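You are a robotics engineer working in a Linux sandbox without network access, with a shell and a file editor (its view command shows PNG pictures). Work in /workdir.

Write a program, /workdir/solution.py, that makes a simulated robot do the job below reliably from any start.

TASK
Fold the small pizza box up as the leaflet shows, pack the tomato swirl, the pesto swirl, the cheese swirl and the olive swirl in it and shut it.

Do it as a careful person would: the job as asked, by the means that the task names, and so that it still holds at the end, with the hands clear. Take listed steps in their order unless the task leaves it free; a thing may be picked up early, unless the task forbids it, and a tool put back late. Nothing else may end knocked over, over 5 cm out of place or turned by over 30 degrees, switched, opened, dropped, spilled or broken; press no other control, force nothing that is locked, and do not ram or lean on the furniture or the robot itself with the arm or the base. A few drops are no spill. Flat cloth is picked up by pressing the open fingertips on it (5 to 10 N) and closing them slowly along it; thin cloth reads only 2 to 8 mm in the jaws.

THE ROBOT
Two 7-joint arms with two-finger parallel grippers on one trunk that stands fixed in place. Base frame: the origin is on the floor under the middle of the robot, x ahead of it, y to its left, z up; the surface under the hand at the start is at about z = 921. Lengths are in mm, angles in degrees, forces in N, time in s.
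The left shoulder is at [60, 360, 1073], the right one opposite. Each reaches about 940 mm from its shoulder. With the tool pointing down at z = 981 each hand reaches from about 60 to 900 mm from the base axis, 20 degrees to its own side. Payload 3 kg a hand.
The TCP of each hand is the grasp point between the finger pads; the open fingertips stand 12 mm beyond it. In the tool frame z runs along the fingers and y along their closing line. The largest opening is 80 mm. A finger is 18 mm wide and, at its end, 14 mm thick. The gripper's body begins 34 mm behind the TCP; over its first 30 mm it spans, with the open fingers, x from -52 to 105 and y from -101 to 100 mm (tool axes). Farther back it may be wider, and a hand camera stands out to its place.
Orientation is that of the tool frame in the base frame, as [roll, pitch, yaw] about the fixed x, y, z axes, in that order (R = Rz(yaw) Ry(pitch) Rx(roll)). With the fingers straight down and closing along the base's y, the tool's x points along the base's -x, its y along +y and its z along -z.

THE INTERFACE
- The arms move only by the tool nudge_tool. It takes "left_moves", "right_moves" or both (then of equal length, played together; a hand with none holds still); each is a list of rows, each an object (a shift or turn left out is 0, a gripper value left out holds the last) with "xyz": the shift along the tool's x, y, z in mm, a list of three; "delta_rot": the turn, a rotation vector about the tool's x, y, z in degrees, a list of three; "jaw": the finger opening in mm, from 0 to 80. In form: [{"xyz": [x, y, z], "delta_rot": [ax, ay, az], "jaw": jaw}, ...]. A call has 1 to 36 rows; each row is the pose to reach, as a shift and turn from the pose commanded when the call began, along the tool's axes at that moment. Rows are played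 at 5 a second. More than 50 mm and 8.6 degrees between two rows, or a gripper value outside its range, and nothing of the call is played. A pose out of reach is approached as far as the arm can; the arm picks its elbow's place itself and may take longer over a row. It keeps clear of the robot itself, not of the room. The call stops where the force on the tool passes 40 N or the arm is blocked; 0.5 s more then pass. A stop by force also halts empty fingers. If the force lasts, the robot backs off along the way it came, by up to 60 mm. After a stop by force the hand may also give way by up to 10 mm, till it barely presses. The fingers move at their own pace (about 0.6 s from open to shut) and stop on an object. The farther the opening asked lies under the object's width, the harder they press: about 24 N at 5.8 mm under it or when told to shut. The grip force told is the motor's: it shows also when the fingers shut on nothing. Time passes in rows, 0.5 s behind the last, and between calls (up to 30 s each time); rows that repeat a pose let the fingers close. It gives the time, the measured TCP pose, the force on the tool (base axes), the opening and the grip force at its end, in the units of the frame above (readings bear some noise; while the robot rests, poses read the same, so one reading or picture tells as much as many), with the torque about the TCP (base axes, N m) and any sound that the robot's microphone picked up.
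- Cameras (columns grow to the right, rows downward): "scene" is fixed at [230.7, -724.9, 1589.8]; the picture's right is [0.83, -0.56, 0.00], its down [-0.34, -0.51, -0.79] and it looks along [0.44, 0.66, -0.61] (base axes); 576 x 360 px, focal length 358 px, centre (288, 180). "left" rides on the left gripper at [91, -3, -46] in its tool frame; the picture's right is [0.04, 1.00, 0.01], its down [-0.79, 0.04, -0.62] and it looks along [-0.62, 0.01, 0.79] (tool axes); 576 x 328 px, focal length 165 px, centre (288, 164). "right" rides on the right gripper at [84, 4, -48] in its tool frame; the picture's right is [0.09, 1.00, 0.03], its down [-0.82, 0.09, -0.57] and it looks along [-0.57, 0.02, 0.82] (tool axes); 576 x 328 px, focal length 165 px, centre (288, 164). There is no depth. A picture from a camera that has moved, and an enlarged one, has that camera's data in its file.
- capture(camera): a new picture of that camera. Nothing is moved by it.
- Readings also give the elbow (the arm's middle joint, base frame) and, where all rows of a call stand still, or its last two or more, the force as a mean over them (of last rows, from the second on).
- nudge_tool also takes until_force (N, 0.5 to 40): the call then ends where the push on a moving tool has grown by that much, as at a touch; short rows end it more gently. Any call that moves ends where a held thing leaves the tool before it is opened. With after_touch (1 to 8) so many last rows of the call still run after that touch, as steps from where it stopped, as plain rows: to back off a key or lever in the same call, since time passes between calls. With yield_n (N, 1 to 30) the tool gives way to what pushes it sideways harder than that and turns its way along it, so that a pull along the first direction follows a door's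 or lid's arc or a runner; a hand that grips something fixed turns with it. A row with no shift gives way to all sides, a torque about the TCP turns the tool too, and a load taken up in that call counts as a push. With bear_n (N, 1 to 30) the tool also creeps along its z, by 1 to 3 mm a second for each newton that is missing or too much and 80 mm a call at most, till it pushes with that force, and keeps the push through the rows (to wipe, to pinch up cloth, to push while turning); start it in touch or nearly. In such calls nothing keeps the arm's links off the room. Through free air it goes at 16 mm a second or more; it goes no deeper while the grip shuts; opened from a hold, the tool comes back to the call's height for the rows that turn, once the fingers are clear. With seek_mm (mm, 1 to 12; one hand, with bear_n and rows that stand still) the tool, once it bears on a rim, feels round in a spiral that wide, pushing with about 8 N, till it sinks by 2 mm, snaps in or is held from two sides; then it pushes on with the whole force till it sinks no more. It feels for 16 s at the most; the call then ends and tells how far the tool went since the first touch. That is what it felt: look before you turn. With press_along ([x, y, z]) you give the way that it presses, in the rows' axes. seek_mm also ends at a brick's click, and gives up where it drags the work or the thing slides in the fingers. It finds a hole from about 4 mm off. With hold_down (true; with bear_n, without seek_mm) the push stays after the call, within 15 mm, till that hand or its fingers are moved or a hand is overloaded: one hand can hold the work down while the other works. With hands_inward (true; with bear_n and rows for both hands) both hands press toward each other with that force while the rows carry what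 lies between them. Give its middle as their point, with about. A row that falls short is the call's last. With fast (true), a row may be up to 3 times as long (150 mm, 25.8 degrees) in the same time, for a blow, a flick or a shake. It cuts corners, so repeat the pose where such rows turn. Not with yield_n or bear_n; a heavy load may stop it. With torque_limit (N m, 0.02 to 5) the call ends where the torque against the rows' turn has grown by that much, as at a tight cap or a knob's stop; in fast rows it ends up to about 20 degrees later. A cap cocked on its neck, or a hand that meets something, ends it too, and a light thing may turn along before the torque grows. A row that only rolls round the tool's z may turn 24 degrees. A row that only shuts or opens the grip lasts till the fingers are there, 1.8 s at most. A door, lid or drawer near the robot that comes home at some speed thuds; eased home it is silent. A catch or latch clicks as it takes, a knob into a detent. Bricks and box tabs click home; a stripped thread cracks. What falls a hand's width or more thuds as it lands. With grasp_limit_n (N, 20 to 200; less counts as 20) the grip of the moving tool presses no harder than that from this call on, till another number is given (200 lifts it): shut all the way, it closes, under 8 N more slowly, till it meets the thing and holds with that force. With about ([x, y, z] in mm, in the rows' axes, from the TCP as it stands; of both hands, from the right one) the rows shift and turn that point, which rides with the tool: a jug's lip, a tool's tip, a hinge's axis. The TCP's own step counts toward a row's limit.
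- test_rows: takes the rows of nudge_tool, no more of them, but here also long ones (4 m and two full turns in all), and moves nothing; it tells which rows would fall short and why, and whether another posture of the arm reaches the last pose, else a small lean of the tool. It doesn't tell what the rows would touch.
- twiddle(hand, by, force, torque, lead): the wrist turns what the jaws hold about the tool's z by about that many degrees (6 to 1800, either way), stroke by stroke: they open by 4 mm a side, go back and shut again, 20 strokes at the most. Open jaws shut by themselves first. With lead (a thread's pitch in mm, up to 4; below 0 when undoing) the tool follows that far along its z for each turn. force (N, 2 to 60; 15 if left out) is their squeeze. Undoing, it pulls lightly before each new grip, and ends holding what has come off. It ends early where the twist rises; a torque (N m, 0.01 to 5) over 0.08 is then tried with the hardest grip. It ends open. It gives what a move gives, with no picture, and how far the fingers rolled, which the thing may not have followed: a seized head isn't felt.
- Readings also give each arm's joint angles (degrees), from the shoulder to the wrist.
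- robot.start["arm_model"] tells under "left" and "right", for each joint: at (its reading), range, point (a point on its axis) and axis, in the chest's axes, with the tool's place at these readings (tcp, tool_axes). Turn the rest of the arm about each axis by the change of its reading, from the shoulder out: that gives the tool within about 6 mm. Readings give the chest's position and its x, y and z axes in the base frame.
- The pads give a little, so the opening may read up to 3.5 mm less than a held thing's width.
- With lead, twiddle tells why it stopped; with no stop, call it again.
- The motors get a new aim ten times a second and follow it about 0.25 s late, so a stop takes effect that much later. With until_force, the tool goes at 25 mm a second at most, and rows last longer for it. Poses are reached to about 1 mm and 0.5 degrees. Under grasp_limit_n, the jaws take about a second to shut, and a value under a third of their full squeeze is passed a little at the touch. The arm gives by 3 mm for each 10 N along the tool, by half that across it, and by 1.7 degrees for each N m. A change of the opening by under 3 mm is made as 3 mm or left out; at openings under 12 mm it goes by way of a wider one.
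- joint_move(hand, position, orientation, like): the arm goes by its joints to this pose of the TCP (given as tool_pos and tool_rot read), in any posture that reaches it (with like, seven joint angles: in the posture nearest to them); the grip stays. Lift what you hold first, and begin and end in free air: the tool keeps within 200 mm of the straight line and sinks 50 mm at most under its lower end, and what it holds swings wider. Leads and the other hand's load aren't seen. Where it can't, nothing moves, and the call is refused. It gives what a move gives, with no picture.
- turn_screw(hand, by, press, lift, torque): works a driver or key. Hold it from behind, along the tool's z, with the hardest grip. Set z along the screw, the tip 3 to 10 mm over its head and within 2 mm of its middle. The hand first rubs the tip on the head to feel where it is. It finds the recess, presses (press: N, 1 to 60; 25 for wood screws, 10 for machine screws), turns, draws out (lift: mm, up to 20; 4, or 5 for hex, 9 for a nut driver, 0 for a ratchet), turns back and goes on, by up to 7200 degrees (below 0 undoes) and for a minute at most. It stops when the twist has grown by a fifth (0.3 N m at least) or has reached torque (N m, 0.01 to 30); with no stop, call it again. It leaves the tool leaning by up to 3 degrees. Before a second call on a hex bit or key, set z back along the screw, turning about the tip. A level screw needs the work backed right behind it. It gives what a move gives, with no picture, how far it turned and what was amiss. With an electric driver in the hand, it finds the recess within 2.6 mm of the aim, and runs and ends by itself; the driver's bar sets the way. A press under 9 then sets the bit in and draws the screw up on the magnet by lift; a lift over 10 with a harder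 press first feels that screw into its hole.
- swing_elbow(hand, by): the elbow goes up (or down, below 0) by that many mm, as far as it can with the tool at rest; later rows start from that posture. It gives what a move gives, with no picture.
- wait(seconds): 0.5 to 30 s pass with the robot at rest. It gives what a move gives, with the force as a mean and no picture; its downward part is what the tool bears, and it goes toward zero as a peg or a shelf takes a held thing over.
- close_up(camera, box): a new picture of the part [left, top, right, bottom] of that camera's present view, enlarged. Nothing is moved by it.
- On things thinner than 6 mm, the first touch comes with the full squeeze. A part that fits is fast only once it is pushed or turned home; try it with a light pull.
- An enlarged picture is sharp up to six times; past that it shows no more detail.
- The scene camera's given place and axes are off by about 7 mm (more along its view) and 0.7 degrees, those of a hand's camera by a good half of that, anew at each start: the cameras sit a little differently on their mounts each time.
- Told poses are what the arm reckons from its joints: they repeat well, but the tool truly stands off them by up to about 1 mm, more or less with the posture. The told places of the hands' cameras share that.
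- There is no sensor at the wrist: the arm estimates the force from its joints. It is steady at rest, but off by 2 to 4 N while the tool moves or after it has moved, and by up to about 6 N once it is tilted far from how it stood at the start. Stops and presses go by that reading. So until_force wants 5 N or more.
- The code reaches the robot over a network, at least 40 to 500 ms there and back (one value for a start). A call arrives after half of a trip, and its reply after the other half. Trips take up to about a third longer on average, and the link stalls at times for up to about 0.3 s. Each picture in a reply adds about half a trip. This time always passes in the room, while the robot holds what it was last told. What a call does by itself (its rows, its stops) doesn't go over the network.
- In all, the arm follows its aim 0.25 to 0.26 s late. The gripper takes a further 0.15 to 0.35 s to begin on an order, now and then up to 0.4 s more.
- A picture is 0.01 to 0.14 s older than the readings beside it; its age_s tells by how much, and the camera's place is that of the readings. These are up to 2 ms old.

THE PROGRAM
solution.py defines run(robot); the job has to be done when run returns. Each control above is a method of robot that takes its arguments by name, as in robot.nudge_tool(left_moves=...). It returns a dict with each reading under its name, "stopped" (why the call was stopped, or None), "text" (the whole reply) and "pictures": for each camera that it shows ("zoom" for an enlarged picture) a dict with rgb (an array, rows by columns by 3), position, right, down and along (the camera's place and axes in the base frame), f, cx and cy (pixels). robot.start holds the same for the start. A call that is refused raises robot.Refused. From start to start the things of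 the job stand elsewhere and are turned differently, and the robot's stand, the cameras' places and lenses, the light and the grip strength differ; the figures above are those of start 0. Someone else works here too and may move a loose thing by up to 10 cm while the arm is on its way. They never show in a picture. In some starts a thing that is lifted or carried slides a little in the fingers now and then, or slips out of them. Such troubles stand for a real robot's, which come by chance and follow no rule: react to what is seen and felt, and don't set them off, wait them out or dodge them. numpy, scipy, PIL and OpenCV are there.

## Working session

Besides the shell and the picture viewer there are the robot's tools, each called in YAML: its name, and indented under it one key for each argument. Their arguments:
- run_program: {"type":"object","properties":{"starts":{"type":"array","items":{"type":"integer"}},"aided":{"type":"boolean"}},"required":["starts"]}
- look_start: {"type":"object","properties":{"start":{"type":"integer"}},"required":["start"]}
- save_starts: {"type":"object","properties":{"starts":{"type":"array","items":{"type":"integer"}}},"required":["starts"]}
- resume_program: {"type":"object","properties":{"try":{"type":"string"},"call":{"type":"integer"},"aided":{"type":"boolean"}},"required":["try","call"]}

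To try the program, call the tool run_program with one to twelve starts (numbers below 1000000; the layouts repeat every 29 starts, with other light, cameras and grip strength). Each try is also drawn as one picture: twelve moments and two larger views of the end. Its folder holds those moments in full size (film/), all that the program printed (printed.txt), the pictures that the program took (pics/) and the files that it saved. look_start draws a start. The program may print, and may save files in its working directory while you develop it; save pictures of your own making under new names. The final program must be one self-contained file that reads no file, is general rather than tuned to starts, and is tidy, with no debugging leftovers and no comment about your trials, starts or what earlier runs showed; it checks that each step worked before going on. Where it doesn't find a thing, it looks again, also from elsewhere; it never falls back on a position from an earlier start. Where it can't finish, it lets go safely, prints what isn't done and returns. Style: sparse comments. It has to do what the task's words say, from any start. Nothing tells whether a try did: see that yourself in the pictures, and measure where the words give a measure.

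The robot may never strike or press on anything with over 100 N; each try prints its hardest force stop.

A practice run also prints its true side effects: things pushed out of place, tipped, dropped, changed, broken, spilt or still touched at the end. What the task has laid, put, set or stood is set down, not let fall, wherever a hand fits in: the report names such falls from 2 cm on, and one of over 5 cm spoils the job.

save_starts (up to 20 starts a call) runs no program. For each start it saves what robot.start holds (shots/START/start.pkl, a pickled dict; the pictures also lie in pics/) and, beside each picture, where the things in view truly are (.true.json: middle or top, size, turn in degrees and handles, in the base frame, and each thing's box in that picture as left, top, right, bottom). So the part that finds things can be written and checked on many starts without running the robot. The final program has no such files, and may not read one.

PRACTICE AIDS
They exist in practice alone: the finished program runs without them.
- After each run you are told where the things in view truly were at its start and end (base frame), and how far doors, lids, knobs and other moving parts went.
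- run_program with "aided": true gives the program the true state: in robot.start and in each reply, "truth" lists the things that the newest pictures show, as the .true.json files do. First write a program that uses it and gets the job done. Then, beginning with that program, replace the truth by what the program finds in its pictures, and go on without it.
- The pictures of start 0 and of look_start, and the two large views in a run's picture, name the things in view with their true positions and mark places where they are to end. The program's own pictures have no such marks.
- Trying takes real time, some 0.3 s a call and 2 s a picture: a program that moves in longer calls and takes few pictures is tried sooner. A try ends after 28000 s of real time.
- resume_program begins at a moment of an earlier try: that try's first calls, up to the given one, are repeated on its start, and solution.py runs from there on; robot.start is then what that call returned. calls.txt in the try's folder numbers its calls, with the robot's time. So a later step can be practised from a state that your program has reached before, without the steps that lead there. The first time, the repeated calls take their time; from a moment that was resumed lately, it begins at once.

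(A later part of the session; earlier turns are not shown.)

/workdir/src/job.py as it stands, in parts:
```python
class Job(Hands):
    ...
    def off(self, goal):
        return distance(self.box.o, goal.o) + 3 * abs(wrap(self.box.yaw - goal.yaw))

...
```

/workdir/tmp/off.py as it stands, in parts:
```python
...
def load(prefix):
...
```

```bash
cd /workdir && cat runs/097*/log.txt | cut -c1-200; cat > tmp/s1.py <<'E'
exec(open('/workdir/tmp/off.py').read())
rows=[]
for r in sys.argv[1:]:
    job,shot,T,shots=load(r); ns=sorted(shots)[2:6]
    rows+= [np.hstack([np.array(Image.open(shots[n][0]).convert('RGB').resize((346,197))) for n in ns])]
Image.fromarray(np.vstack(rows)).save('/workdir/tmp/v.png')
E
python3 tmp/s1.py 097_start2935 097_start2955 097_start2940
```

```text
10 9    survey 0.6 [216.   0. 921.] [576.7 233.7 946. ] 11.0 [ 723.  -504.2]
4    ! None heard: thud, thud
10 11    survey 0.8 [332.   0. 921.] [811.7 260.2 946. ] 258.0 [ 872.8 -475.3]
20 25    survey 0.8 [324.   0. 921.] [783.  225.1 946. ] 40.0 [ 771.3 -460.6]
```

View /workdir/tmp/v.png

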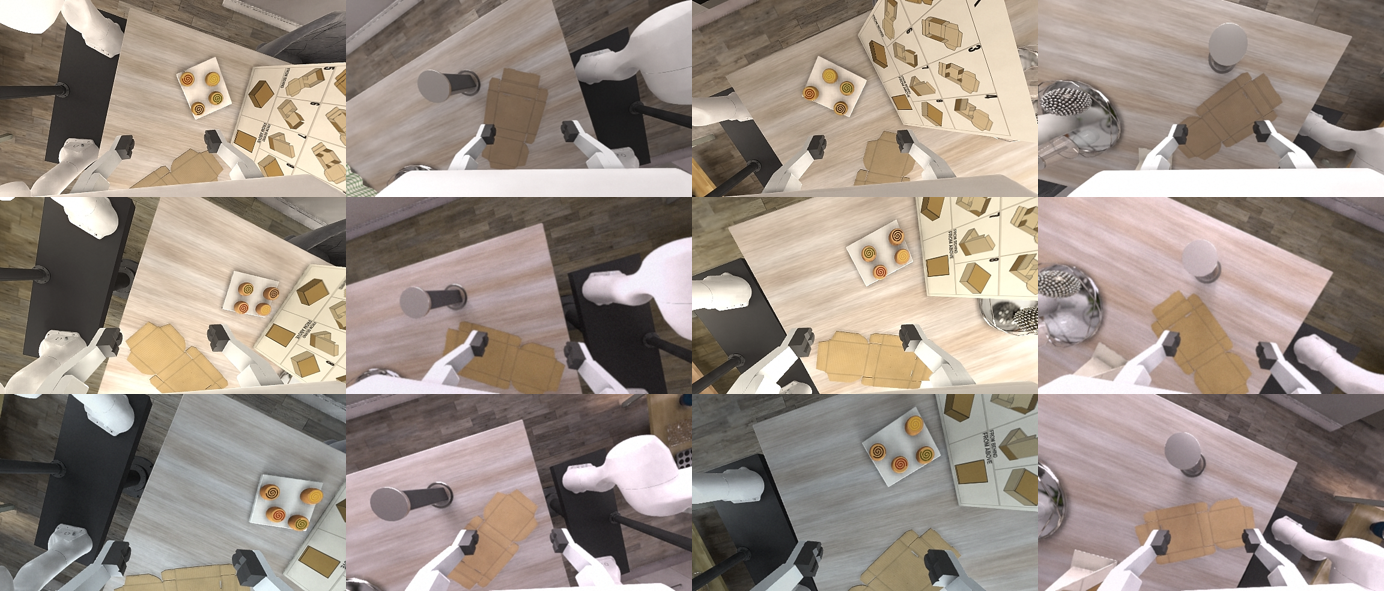

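```bash
cd /workdir && wc -l src/*.py && cat dbg.sh mk.sh lg.sh && cat src/core.py
```

```text
    23 src/aid.py
   104 src/aid2.py
    55 src/clash.py
   188 src/core.py
    31 src/dev.py
    14 src/e1.py
    31 src/e10.py
    23 src/e11.py
    24 src/e12.py
    18 src/e13.py
    22 src/e14.py
    16 src/e15.py
     6 src/e16.py
    21 src/e17.py
    15 src/e18.py
     7 src/e19.py
    34 src/e2.py
     9 src/e20.py
     7 src/e21.py
    10 src/e22.py
    41 src/e23.py
    14 src/e24.py
    45 src/e3.py
    22 src/e4.py
    11 src/e5.py
    27 src/e6.py
    25 src/e7.py
    13 src/e8.py
    36 src/e9.py
   271 src/fold.py
   271 src/fold_v1.py
   359 src/hands.py
   444 src/job.py
   113 src/room.py
   265 src/vision.py
  2615 total
#!/bin/bash
# dbg.sh [stop_step|-] [run_dir call step]
cd /workdir
cat src/core.py src/vision.py src/room.py src/hands.py src/job.py src/aid2.py > solution.py
if [ -n "$1" ] && [ "$1" != "-" ]; then echo "STOP = '$1'" >> solution.py; fi
if [ -n "$2" ]; then python3 - "$2" "$3" "$4" >> solution.py <<'PY'
import sys,pickle,base64,glob
S,_=pickle.load(open(glob.glob(f'runs/{sys.argv[1]}*/states.pkl')[0],'rb'))
n=int(sys.argv[2]); d=[s for s in S if s[0]<=n][-1]
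print('RESUME = %r'%base64.b64encode(pickle.dumps((n,sys.argv[3],d[2]))))
print('state from',d[0],d[1],file=sys.stderr)
PY
fi
[ -n "$EXTRA" ] && cat $EXTRA >> solution.py
python3 -m py_compile solution.py
#!/bin/bash
cd /workdir; cat "$@" > solution.py; python3 -m py_compile solution.py
#!/bin/bash
# lg.sh [run-prefix] : compact log
cd /workdir; d=$(ls -d runs/${1}* | tail -1); echo $d
sed -E 's/ +/ /g; s/\[ /[/g; s/ \]/]/g; s/\. / /g; s/\.\]/]/g; s/ \(the readings are from after the stop\)//; s/; the commanded pose is now the measured one//; s/true-est/d/' $d/log.txt | grep -v "as far as the arm can: row 1$" | cut -c1-${2:-260}
import re

import numpy as np
import cv2
from scipy.ndimage import gaussian_filter1d
from scipy.sparse import coo_matrix
from scipy.sparse.csgraph import dijkstra
from scipy.spatial import cKDTree
from scipy.spatial.transform import Rotation as Rot

SIDES = ('left', 'right')
SIGN = {'left': 1, 'right': -1}
OTHER = {'left': 'right', 'right': 'left'}
SHOULDER = {s: np.array([60., 360 * k, 1073]) for s, k in SIGN.items()}
X, Y, Z = np.eye(3)


class Failed(Exception):
    pass


def vec(*a):
    return np.array(a, float)


def unit(v):
    return np.asarray(v, float) / np.linalg.norm(v)


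def norm(v):
    return float(np.linalg.norm(v))


def wrap(deg):
    return (deg + 180) % 360 - 180


def cos(deg):
    return np.cos(np.radians(deg))


def sin(deg):
    return np.sin(np.radians(deg))


def heading(v):
    return float(np.degrees(np.arctan2(v[1], v[0])))


def turn(axis, deg):
    return Rot.from_rotvec(unit(axis) * np.radians(deg)).as_matrix()


def rotvec(R):
    return np.degrees(Rot.from_matrix(R).as_rotvec())


def down(yaw, toward=X, lean=0):
    """Fingers down, the camera toward the robot at yaw 0; the wrist leans toward a direction."""
    return turn(np.cross(Z, toward), lean) @ turn(Z, yaw) @ np.diag([-1., 1., -1.])


class Frame:
    """A place on the table. The box's frame has x toward its front wall."""

    def __init__(self, origin, yaw):
        self.o, self.yaw, self.R = np.array(origin, float), float(yaw), turn(Z, yaw)

    def world(self, p):
        return self.o + np.asarray(p, float) @ self.R.T

    def local(self, p):
        return (np.asarray(p, float) - self.o) @ self.R

    def pose(self, p, R, jaw=None, spot=(0, 0, 12)):
        """The tool pose that puts a spot of the hand at p."""
        Q = self.R @ R
        return self.world(p) - Q @ vec(*spot), Q, jaw


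class Rig:
    def __init__(self, robot):
        self.robot = robot
        self.last = robot.start
        self.carrying = False
        self.cmd = {s: self.pose(s) for s in SIDES}

    def pose(self, s):
        return (vec(*self.last[s + '_tool_pos']),
                Rot.from_euler('xyz', self.last[s + '_tool_rot'], degrees=True).as_matrix())

    def spot(self, s, spot=(0, 0, 12)):
        p, R = self.pose(s)
        return p + R @ vec(*spot)

    def force(self, s):
        return vec(*self.last[s + '_force'])

    def dense(self, s, way, mm, deg):
        p, R = self.cmd[s]
        out = []
        for q, Q, *jaw in way:
            rv = rotvec(R.T @ Q)
            n = int(np.ceil(max(1, norm(q - p) / mm - 1e-6, norm(rv) / deg - 1e-6)))
            for i in range(1, n + 1):
                out.append((p + (q - p) * i / n, R @ Rot.from_rotvec(rv * i / n, degrees=True).as_matrix(),
                            jaw[0] if jaw else None))
            p, R = q, Q
        return out

    def go(self, ways, mm=45, deg=8, tries=1, **options):
        """Plays waypoints (position, rotation, jaw) for one or both hands. False if a force ended all tries."""
        ways = {s: self.dense(s, w, mm, deg) for s, w in ways.items()}
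        n = max(len(w) for w in ways.values())
        for w in ways.values():
            w += [w[-1]] * (n - len(w))
        i = 0
        while i < n:
            m = min(36, n - i)
            for s, w in ways.items():
                m = next((k for k in range(m) if norm(rotvec(self.cmd[s][1].T @ w[i + k][1])) > 160), m)
            moves = {}
            for s, w in ways.items():
                p, R = self.cmd[s]
                moves[s + '_moves'] = [
                    dict(xyz=(R.T @ (q - p)).tolist(), delta_rot=rotvec(R.T @ Q).tolist(),
                         **({} if jaw is None else {'jaw': float(np.clip(jaw, 0, 80))})) for q, Q, jaw in w[i:i + m]]
            self.last = self.robot.nudge_tool(**moves, **options)
            if self.last['stopped']:
                self.cmd = {s: self.pose(s) for s in SIDES}
                row = re.search(r'row (\d+)', self.last['stopped'])
                i += min(int(row[1]) if row else m, m) - 1
                if self.carrying or 'left the tool' not in self.last['stopped']:
                    tries, mm, deg = tries - 1, min(mm, 6), min(deg, 4)
                return tries > 0 and self.go({s: w[i:] for s, w in ways.items()}, mm, deg, tries, **options)
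            i += m
            for s, w in ways.items():
                self.cmd[s] = w[i - 1][:2]
                if 'bear_n' in options:
                    self.cmd[s] = self.pose(s)
                elif norm(self.pose(s)[0] - self.cmd[s][0]) > 16:
                    self.cmd[s] = self.pose(s)
                    raise Failed('the %s hand fell short of its pose' % s)
        return True

    def settle(self, *sides):
        """In free air the commanded pose is the measured one."""
        for s in sides:
            p, R = self.pose(s)
            if norm(p - self.cmd[s][0]) > 1.6:
                self.cmd[s] = (p, R)

    def wound(self, s, p, R):
        """Yaw (in the wrist's range) and lean of a pose."""
        axis = np.cross(Z, -R[:, 2])
        lean = np.zeros(3) if norm(axis) < 1e-9 else unit(axis) * np.degrees(np.arccos(np.clip(-R[2, 2], -1, 1)))
        yaw = heading((Rot.from_rotvec(-lean, degrees=True).as_matrix() @ R)[:, 1]) - 90
        middle = heading(p - SHOULDER[s]) - 45 * SIGN[s]
        return middle + wrap(yaw - middle), lean

    def sweep(self, s, a, b, n):
        (ya, la), (yb, lb) = self.wound(s, *a[:2]), self.wound(s, *b[:2])
        return [(a[0] + (b[0] - a[0]) * t,
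                 Rot.from_rotvec(la + (lb - la) * t, degrees=True).as_matrix() @ down(ya + (yb - ya) * t),
                 b[2] if len(b) > 2 else None) for t in np.arange(1, n + 1) / n]

    def steps(self, s, a, b):
        (ya, la), (yb, lb) = self.wound(s, *a[:2]), self.wound(s, *b[:2])
        return int(np.ceil(max(1, norm(b[0] - a[0]) / 45, np.hypot(yb - ya, norm(lb - la)) / 7.5)))

    def fly(self, *legs):
        """Free-air legs, each {side: pose}; the hands keep in step and the elbows end up high."""
        sides = [s for s in SIDES if any(s in leg for leg in legs)]
        at = {s: self.cmd[s] for s in sides}
        ways = {s: [] for s in sides}
        for leg in legs:
            to = {s: leg.get(s, at[s]) for s in sides}
            n = max(self.steps(s, at[s], to[s]) for s in sides)
            for s in sides:
                ways[s] += self.sweep(s, at[s], to[s], n)
            at = to
        if not self.go(ways, mm=50, deg=8.5):
            raise Failed('a hand was stopped on its way')
        for s in sides:
            across = unit(np.cross(Z, self.cmd[s][0] - SHOULDER[s]))
            if abs((self.last[s + '_elbow'] - SHOULDER[s]) @ across) > 90:
                self.last = self.robot.swing_elbow(hand=s, by=250)
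        self.settle(*sides)
```

```bash
cd /workdir && cat src/vision.py
```

```text
# The blank, flat, in the box's frame: parent panel, a point of the crease, the way out from it, corners.
def strip(u0, v0, u1, v1=None):
    return [(u0, v0), (u0, -v0), (u1, -(v1 or v0)), (u1, v1 or v0)]


CARD = 3.2
PANELS = {
    'base': (None, (0, 0), X, strip(-91.5, 86.5, 91.5)),
    'front': ('base', (91.5, 0), X, strip(91.5, 87.5, 142.5)),
    'top': ('front', (142.5, 0), X, strip(142.5, 87.5, 149.6, 83.5)),
    'inner': ('top', (149.6, 0), X, strip(149.6, 83.5, 199.5, 81)),
    'back': ('base', (-91.5, 0), -X, strip(-91.5, 87, -142.7)),
    'lid': ('back', (-142.7, 0), -X, strip(-142.7, 82.2, -315.8)),
    'flap': ('lid', (-315.8, 0), -X, strip(-315.8, 77, -357.5, 66))}
for _s, _k in SIGN.items():
    for _name, _parent, _at, _out, _corners in (
            ('side', 'base', (0, 86.5), Y * _k, [(88.3, 86.5), (88.3, 137.5), (-88.3, 137.5), (-88.3, 86.5)]),
            ('front ear', _s + ' side', (88.3, 0), X,
             [(88.3, 89.5), (148, 89.5), (148, 126), (128, 135.5), (88.3, 135.5)]),
            ('back ear', _s + ' side', (-88.3, 0), -X,
             [(-88.3, 89.5), (-146.3, 89.5), (-146.3, 126), (-126, 135.5), (-88.3, 135.5)]),
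            ('wing', 'lid', (0, 82.2), Y * _k,
             [(-149, 82.2), (-151, 93), (-172, 113), (-196, 124.5), (-291.5, 124.5), (-308.5, 82.2)])):
        PANELS[_s + ' ' + _name] = (_parent, vec(*_at) * (1, _k), _out, np.array(_corners) * (1, _k))
CREASES = list(PANELS)[1:]
SLABS = {name: np.array([(u, v, z) for z in (0, CARD) for u, v in p[3]]) for name, p in PANELS.items()}


def folded(angles):
    """The corners of each panel with the creases at these angles."""
    place = {'base': (np.eye(3), np.zeros(3))}
    for name, a in zip(CREASES, angles):
        parent, at, out, _ = PANELS[name]
        (R, t), Q, p = place[parent], turn((out[1], -out[0], 0), a), vec(*at, CARD / 2)
        place[name] = (R @ Q, t + R @ (p - Q @ p))
    return [SLABS[name] @ R.T + t for name, (R, t) in place.items()]


def bun(x, y, foot, width, height):
    round_ = np.arange(0, 360, 20)
    return np.vstack([np.c_[x + r * width * cos(round_), y + r * width * sin(round_), 0 * round_ + foot + z * height]
                      for z, r in ((0, .43), (.2, .485), (.45, .5), (.75, .475), (1, .39))])


def lookup(image, px, outside=0):
    flat = np.clip(px.reshape(-1, 2), -9, 9999).astype(np.float32) - .5
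    n = len(flat)
    flat = np.pad(flat, ((0, 2048 - n % 2048), (0, 0))).reshape(-1, 2048, 2)
    return cv2.remap(image, flat, None, cv2.INTER_LINEAR, borderValue=outside).ravel()[:n].reshape(px.shape[:-1])


def grid(*axes):
    return np.stack(np.meshgrid(*axes, indexing='ij'), -1).reshape(-1, len(axes)).astype(float)


class View:
    """A picture, with maps of what the fingers leave open and of what is yellower than the table."""

    def __init__(self, picture, table_z, side=None, hand=None, mount=np.zeros(6)):
        self.side, self.mount = side, mount
        self.eye = vec(*picture['position'])
        self.axes = np.array([picture[k] for k in ('right', 'down', 'along')], float)
        self.f, self.centre = picture['f'], vec(picture['cx'], picture['cy'])
        self.rgb = cv2.GaussianBlur(np.asarray(picture['rgb'], np.float32), (0, 0), .8)
        warm, blue = self.rgb[..., :2].mean(2), self.rgb[..., 2]
        self.open = np.ones(blue.shape, np.float32)
        if hand:
            p, R, jaw = hand
            for k in (1, -1):
                finger = np.vstack([grid((-13, 13), (-4, 19), (-6, 16)), grid((-18, 18), (-4, 32), (-36,))])
                self.hide(p + (finger + Y * jaw / 2) * (1, k, 1) @ R.T)
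            self.open[-30:] = 0
        px = self.project(grid(np.arange(360, 900, 12), np.arange(-550, 450, 12), (table_z,)))
        px = px[lookup(self.open, px) > .99]
        tint = np.log((warm + 10) / (blue + 10))
        tints, greys = (lookup(tint, px), lookup(warm, px)) if len(px) > 50 else (tint.ravel(), warm.ravel())
        table = tints < np.percentile(tints, 25) + .15
        self.tint = tint - np.float32(np.median(tints[table]))
        self.light = warm / np.float32(np.median(greys[table]))
        self.yellow = np.clip((self.tint - .09) / .12, 0, 1)
        sure = (self.tint > .2) & (self.open > 0)
        self.blue = blue - warm * np.float32(np.median(blue[sure] / warm[sure]) if sure.any() else .6)

    @property
    def vote(self):
        return (2 * self.yellow - 1) * self.open

    def hide(self, body):
        cv2.fillConvexPoly(self.open, cv2.convexHull(self.project(body).astype(np.int32)), 0)

    def project(self, P, mount=None):
        m = self.mount if mount is None else mount
        q = (P - self.eye) @ (Rot.from_rotvec(m[3:], degrees=True).as_matrix() @ self.axes).T + m[:3]
        return np.where(q[..., 2:] > 8, self.centre + self.f * q[..., :2] / np.maximum(q[..., 2:], 8), -1e5)

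    def outline(self, bodies):
        """Points (two corner numbers and a share) and normals on the joint outline of convex bodies."""
        found, hulls, first = [np.zeros((0, 7))], [], 0
        for px in bodies:
            if px.min() > -1e4:
                a = cv2.convexHull(px.astype(np.float32), returnPoints=False)[:, 0]
                b = np.roll(a, -1)
                d = px[b] - px[a]
                length = np.linalg.norm(d, axis=1) + 1e-9
                normal = np.c_[d[:, 1], -d[:, 0]] / length[:, None]
                hulls.append((normal, (normal * px[a]).sum(1)))
                for i, j, n, count in zip(a, b, normal, np.minimum(np.round(length / 3), 60).astype(int)):
                    t = (np.arange(count)[:, None] + .5) / max(count, 1)
                    found.append(np.c_[np.tile((first + i, first + j, *n), (count, 1)), t, px[i] + t * (px[j] - px[i])])
            first += len(px)
        found = np.vstack(found)
        normal, px = found[:, 2:4], found[:, 5:]

        def covered(by):
            return sum((((px + by * normal) @ n.T < c).all(1) for n, c in hulls), np.zeros(len(px))) > 0

        keep = ~covered(.5) & ~covered(2) & ~covered(4) & covered(-2.5)
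        keep &= (lookup(self.open, px + 4 * normal) > .99) & (lookup(self.open, px - 4 * normal) > .99)
        return found[keep, 0].astype(int), found[keep, 1].astype(int), found[keep, 4:5], normal[keep]

    def edges(self, px, normal, reach):
        """How far along each normal the yellow ends; nan where it doesn't."""
        t = np.arange(-reach - 2.5, reach + 2.6, .25)
        line = px[:, None] + t[:, None] * normal[:, None]
        across = normal[:, None, ::-1] * (1, -1)
        blue = sum(lookup(self.blue, line + k * across) for k in (-1, 0, 1))
        tint = sum(lookup(self.tint, line + k * across) for k in (-1, 0, 1)) / 3
        inside, outside = tint[:, :-20], tint[:, 20:]
        step = (blue[:, 14:-6] - blue[:, 6:-14]) * (inside > .13) * (outside < np.minimum(.2, inside - .08))
        return peaks(t[10:-10], step)

    def agreement(self, bodies):
        mask = np.zeros(self.vote.shape, np.uint8)
        for px in map(self.project, bodies):
            if px.min() > -1e4:
                cv2.fillConvexPoly(mask, cv2.convexHull((px * 8 - 4).astype(np.int32)), 1, shift=3)
        return float((self.vote * mask).sum())


class PastryView(View):
    """Pastry is told from card, too, by the strength of its orange."""

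    def __init__(self, *args):
        super().__init__(*args)
        table = np.median(self.rgb[(np.abs(self.tint) < .05) & (np.abs(self.light - 1) < .3)], axis=0)
        orange = np.maximum((self.rgb / table) @ np.float32((1, -.5, -.5)), -.03)
        self.orange = cv2.morphologyEx(orange, cv2.MORPH_CLOSE, np.ones((5, 5))) + np.float32(.1)

    def edges(self, px, normal, reach):
        t = np.arange(-reach - 2.5, reach + 2.6, .25)
        orange = lookup(self.orange, px[:, None] + t[:, None] * normal[:, None])
        inside, outside = orange[:, :-20], orange[:, 20:]
        return peaks(t[10:-10], (orange[:, 6:-14] - orange[:, 14:-6]) * (inside > 1.1 * outside + .04))


def peaks(t, steps):
    best = steps.argmax(1)
    return np.where((steps.max(1) > 0) & (best > 0) & (best < len(t) - 1), t[best], np.nan)


def fit_outline(views, shape, guess, spread, reaches=(9, 6, 4, 2.5, 2.5), mounts=lambda q, view: None):
    """Fits shape(q) to the yellow outline. Gives q, its errors and, per view, the share of outline that matches."""
    guess, spread = vec(*guess, 0), vec(*spread, .4)
    q, free = guess.copy(), np.flatnonzero(spread)
    for reach in reaches:
        bodies = shape(q[:-1])
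        cuts = np.cumsum([len(b) for b in bodies])[:-1]
        nudged = [q] + [q + .01 * spread * (np.arange(len(q)) == i) for i in free[:-1]]
        corners = [np.vstack(shape(p[:-1])) for p in nudged]
        rows, gaps, match = [], [], []
        for view in views:
            px = np.array([view.project(c, mounts(p, view)) for c, p in zip(corners, nudged)])
            i, j, t, normal = view.outline(np.split(px[0], cuts))
            px = px[:, i] + t * (px[:, j] - px[:, i])
            gap = view.edges(px[0], normal, reach) - q[-1]
            ok = np.isfinite(gap)
            rows.append(np.c_[((px[1:] - px[0]) * normal).sum(2).T * 100, np.full(len(i), spread[-1])][ok])
            gaps.append(gap[ok])
            match.append((np.abs(gap[ok]) < 1.5).sum() / max(len(gap), 20))
        J, gap, prior = np.vstack(rows), np.concatenate(gaps), (guess - q)[free] / spread[free]
        step = np.zeros(len(free))
        for width in np.geomspace(reach, max(.6, reach / 6), 6):
            W = J.T / (1 + ((gap - J @ step) / width) ** 2)
            H = W @ J + np.eye(len(free))
            step = np.linalg.solve(H, W @ gap + prior)
        q[free] += step * spread[free]
    error = np.zeros(len(q))
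    error[free] = np.sqrt(np.diag(np.linalg.inv(H))) * spread[free]
    return q[:-1], error[:-1], np.array(match)


def best_place(views, bodies, z, xs, ys, yaws):
    """The place at which most of the box falls on yellow."""
    spots = np.vstack([(b[:len(b) // 2] - b.mean(0)) * k + b.mean(0) for b in bodies for k in (.8, .4)])
    shifts = grid(xs, ys, (z,))
    score = np.array([sum(lookup(v.vote, v.project(shifts[:, None] + spots @ turn(Z, yaw).T)).mean(1) for v in views)
                      for yaw in yaws])
    i, j = np.unravel_index(score.argmax(), score.shape)
    return Frame(shifts[j], yaws[i])


def mean_seen(views, image, P, least=1):
    """The mean of a map over the views that show each point; 0 where too few do."""
    seen = [(lookup(v.open, v.project(P)) > .99, lookup(image(v).astype(np.float32), v.project(P))) for v in views]
    count = sum(ok for ok, _ in seen)
    return sum(ok * value for ok, value in seen) / np.maximum(count, 1) * (count >= least)


def find_table_edge(views, z):
    """The near edge, as a frame whose x points onto the table."""
    lines, ys = grid(np.arange(120, 440, 4), np.arange(-12, 12.1, .75)), np.arange(-600, 500, 12)
    P = np.stack(np.broadcast_arrays(lines[:, :1] - ys * np.tan(np.radians(lines[:, 1:])), ys, z), -1)
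    score = 0
    for v in views:
        on, off = v.project(P + 7 * X), v.project(P - 7 * X)
        inside = lookup(v.light, on)
        plain = (lookup(v.vote, on) < -.5) & (lookup(v.vote, off) < 0) & (inside > .65)
        score += (np.clip(inside - lookup(v.light, off), 0, .25) * plain).sum(1)
    x, yaw = lines[score.argmax()]
    return Frame((x, 0, z), yaw)


def find_posts(views, edge):
    """Spots where something dark stands on the table."""
    P = edge.world(grid(np.arange(60, 620, 10), np.arange(-760, 100, 10), (0,)))
    dark = [mean_seen(views, lambda v: v.light < .68, P + Z * h, 2) for h in (25, 45, 65)]
    return P[np.mean(dark, axis=0) > .7, :2]


def over_table(edge, z):
    xs, ys = np.arange(0, 580, 3), np.arange(-500, 660, 3)
    return edge.world(grid(xs, ys, (z,))).reshape(len(xs), len(ys), 3)


def summits(P, score, least):
    found = []
    while len(found) < 4 and score.max() > least:
        found.append(P[np.unravel_index(score.argmax(), score.shape)])
        score[np.linalg.norm(P - found[-1], axis=2) < 42] = 0
    return np.reshape(found, (-1, 3))


def spot_swirls(views, edge):
    """From afar: orange blobs with no orange about them."""
    P = over_table(edge, 25)
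    orange = mean_seen(views, lambda v: np.clip((v.tint - .39) / .12, 0, 1), P).astype(np.float32)
    r = np.hypot(*np.mgrid[-16:17, -16:17]) * 3
    disc, ring = r < 21, (r > 35) & (r < 48)
    return summits(P, cv2.filter2D(orange, -1, disc / disc.sum() - ring / ring.sum()), .45)


def find_swirls(views, edge):
    """From close by: round things whose orange fades on all sides."""
    P, score, seen = over_table(edge, 21), 0, 0
    for view in views:
        px = view.project(P)
        shown = lookup(view.open, px) > .99
        orange = np.log(lookup(view.orange, px, 1))
        for a in range(0, 360, 20):
            ring = [np.roll(orange, (-round(r * cos(a)), -round(r * sin(a))), (0, 1)) for r in (6, 7.5, 9.5, 11.5)]
            score += np.clip(np.maximum(ring[0] - ring[2], ring[1] - ring[3]) / .3, -1, 1) * shown / 18
        seen += shown
    return summits(P, cv2.blur(score / np.maximum(seen, 2), (3, 3)), .72)
```

```bash
cd /workdir && cat src/room.py
```

```text
def mirrored(*points):
    return np.array([(u, v * k) for u, v in points for k in (1, -1)], float)


RIM = mirrored((201, 0), (199, 81), (148, 130), (75, 137), (0, 137), (-75, 137), (-146, 130),
               (-200, 124), (-250, 124), (-292, 124), (-357, 66), (-357, 0))
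LID_RIM = mirrored((93, 0), *[(u, 88) for u in range(-320, 100, 59)])
WING_RIM = np.vstack([LID_RIM, mirrored((-196, 124), (-252, 130), (-292, 124), (-357, 66), (-365, 0))])
EAR_RIM = np.vstack([WING_RIM, mirrored((215, 0), (199, 81), (145, 125), (-145, 125))])
PRESS_SPOTS = mirrored((174, 50), (116, 112), (60, 112), (0, 112), (-60, 112), (-116, 112),
                       (-215, 103), (-272, 103), (-336, 40))

# For each stage: the box's turn against the left arm, its rim, what must lie on the table, where each wrist goes.
STAGES = {
    'sides': (11, np.vstack([RIM, mirrored((0, 165))]), mirrored((0, 160), (-92, 87)),
              [(0, 175), (0, 20)], [(0, -175), (0, -20)]),
    'ears': (11, EAR_RIM, mirrored((-92, 87)), [(143, 150), (110, 80), (-175, 0)],
             [(255, -14), (-143, -170), (143, -170)]),
    'wings': (0, WING_RIM, [(-378, -19), (-252, -145)], [(-390, 0), (-252, 150), (-50, 88)],
              [(-252, -150), (115, -87)]),
    'pack': (0, LID_RIM, mirrored((-140, 87)), mirrored((33, 33), (-33, 33)), [(0, -100)]),
    'lid': (2, LID_RIM, [(-232, -87)], [(-470, 12), (-390, 0), (10, 30)], [(237, 0), (110, -87), (0, -87), (-115, -87)])}


def placed(places, points):
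    """Points of the box's frame for each of many places (x, y, yaw)."""
    (u, v), (x, y, yaw) = np.transpose(points), places.T[:, :, None]
    return np.stack([x + u * cos(yaw) - v * sin(yaw), y + u * sin(yaw) + v * cos(yaw)], -1)


def distance(P, p):
    return np.linalg.norm(P[..., :2] - p[:2], axis=-1)


def short(of, values):
    return np.maximum(0, of - values).max(-1)


class Room:
    """Where on the table the box and the hands can go."""

    def __init__(self, edge, posts, board):
        self.edge, self.posts, self.board = edge, cKDTree(np.vstack([posts, (0, -2000)])), board

    def depth(self, P):
        return (P[..., :2] - self.edge.o[:2]) @ self.edge.R[:2, 0]

    def clearance(self, P):
        return np.min([distance(P, self.board) - 145, self.posts.query(P)[0] - 20, (580 - self.depth(P)) / 2,
                       P[..., 0] - 20, *[distance(P, SHOULDER[s]) - 95 for s in SIDES]], axis=0)

    def ease(self, s, P):
        """By how much a hand there is within its reach and clear of what stands about."""
        d = distance(P, SHOULDER[s])
        return np.min([760 - d, d - 255, self.posts.query(P)[0] - 135, 520 - self.depth(P)], axis=0)

    def stage(self, name, near=None):
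        yaw, rim, borne, *wrists = STAGES[name]
        places = grid(np.arange(340, 720, 10), np.arange(-380, 80, 10), np.arange(-9, 10, 3))
        cost = np.abs(places[:, 2]) + places[:, 2] ** 2 / 6 + .03 * distance(places, vec(520, -90))
        places[:, 2] += yaw + np.degrees(np.arctan2(*(places - SHOULDER['left']).T[1::-1]))
        gaps = self.clearance(placed(places, rim))
        cost += short(30, gaps) + 6 * short(0, gaps) + 3 * short(20, self.depth(placed(places, borne)))
        for s, points in zip(SIDES, wrists):
            ease = self.ease(s, placed(places, points))
            cost += 3 * short(10, ease) + .1 * short(50, ease)
        if near:
            cost += .3 * distance(places, near.o) + 1.1 * np.abs(places[:, 2] - near.yaw)
        x, y, yaw = places[cost.argmin()]
        return Frame((x, y, 0), yaw)

    def route(self, start, goal):
        """Places (x, y, yaw) through which the flat blank can slide."""
        shape = (31, 37, 36)
        places = grid(260 + 20 * np.arange(31), 20 * np.arange(37) - 520, goal.yaw + 10 * np.arange(36))
        middles = places[:, :2].copy()
        places[:, :2] = placed(places, [(78, 0)])[:, 0]
        rim = placed(places, RIM)
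        cost = (1 + short(35, self.clearance(rim)) ** 1.5 / 20 + short(0, self.depth(rim)) / 150
                + short(90, self.depth(middles)[:, None]) / 3
                + sum(short(60, self.ease(s, rim).max(1, keepdims=True) - 60) for s in SIDES) / 30)
        cells = np.indices(shape).reshape(3, -1)
        a, b, weights = [], [], []
        for step in grid(*[(-1, 0, 1)] * 3).astype(int)[14:]:
            to = cells + step[:, None]
            ok = ((to[:2] >= 0) & (to[:2] < np.array(shape)[:2, None])).all(0)
            a.append(np.flatnonzero(ok))
            b.append(np.ravel_multi_index(to[:, ok], shape, mode='wrap'))
            weights.append((cost[a[-1]] + cost[b[-1]]) * norm(step * (1, 1, 1.7)))
        graph = coo_matrix((np.concatenate(weights), (np.concatenate(a), np.concatenate(b))), (len(cost),) * 2)
        first, last = ((distance(middles, f.world((-78, 0, 0))) + 9 * np.abs(wrap(places[:, 2] - f.yaw))).argmin()
                       for f in (start, goal))
        onward = dijkstra(graph, directed=False, indices=last, return_predecessors=True)[1]
        nodes = [first]
        while nodes[-1] != last:
            nodes.append(onward[nodes[-1]])
        way = np.vstack([(*start.o[:2], start.yaw), places[nodes[1:-1]], (*goal.o[:2], goal.yaw)])
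        way[:, 2] = np.unwrap(way[:, 2], period=360)
        way[1:-1] = gaussian_filter1d(way, .8, axis=0, mode='nearest')[1:-1]
        return way

    def stroke(self, way):
        """The two spots to press on that carry the blank farthest along a route, and how far."""
        P = placed(way[:9], PRESS_SPOTS)
        left, right = ((self.ease(s, P) > 0) & (self.depth(P) > 25) for s in SIDES)
        apart = P[:, :, None] - P[:, None]
        span = np.linalg.norm(apart[0], axis=-1)
        good = left[:, :, None] & right[:, None] & (apart[..., 1] > 170) & (span > 200)
        count = np.cumprod(good, axis=0).sum(0)
        pair = np.unravel_index((count + np.minimum(span, 340) / 130 * (count > 1)).argmax(), span.shape)
        return PRESS_SPOTS[list(pair)], count[pair]
```

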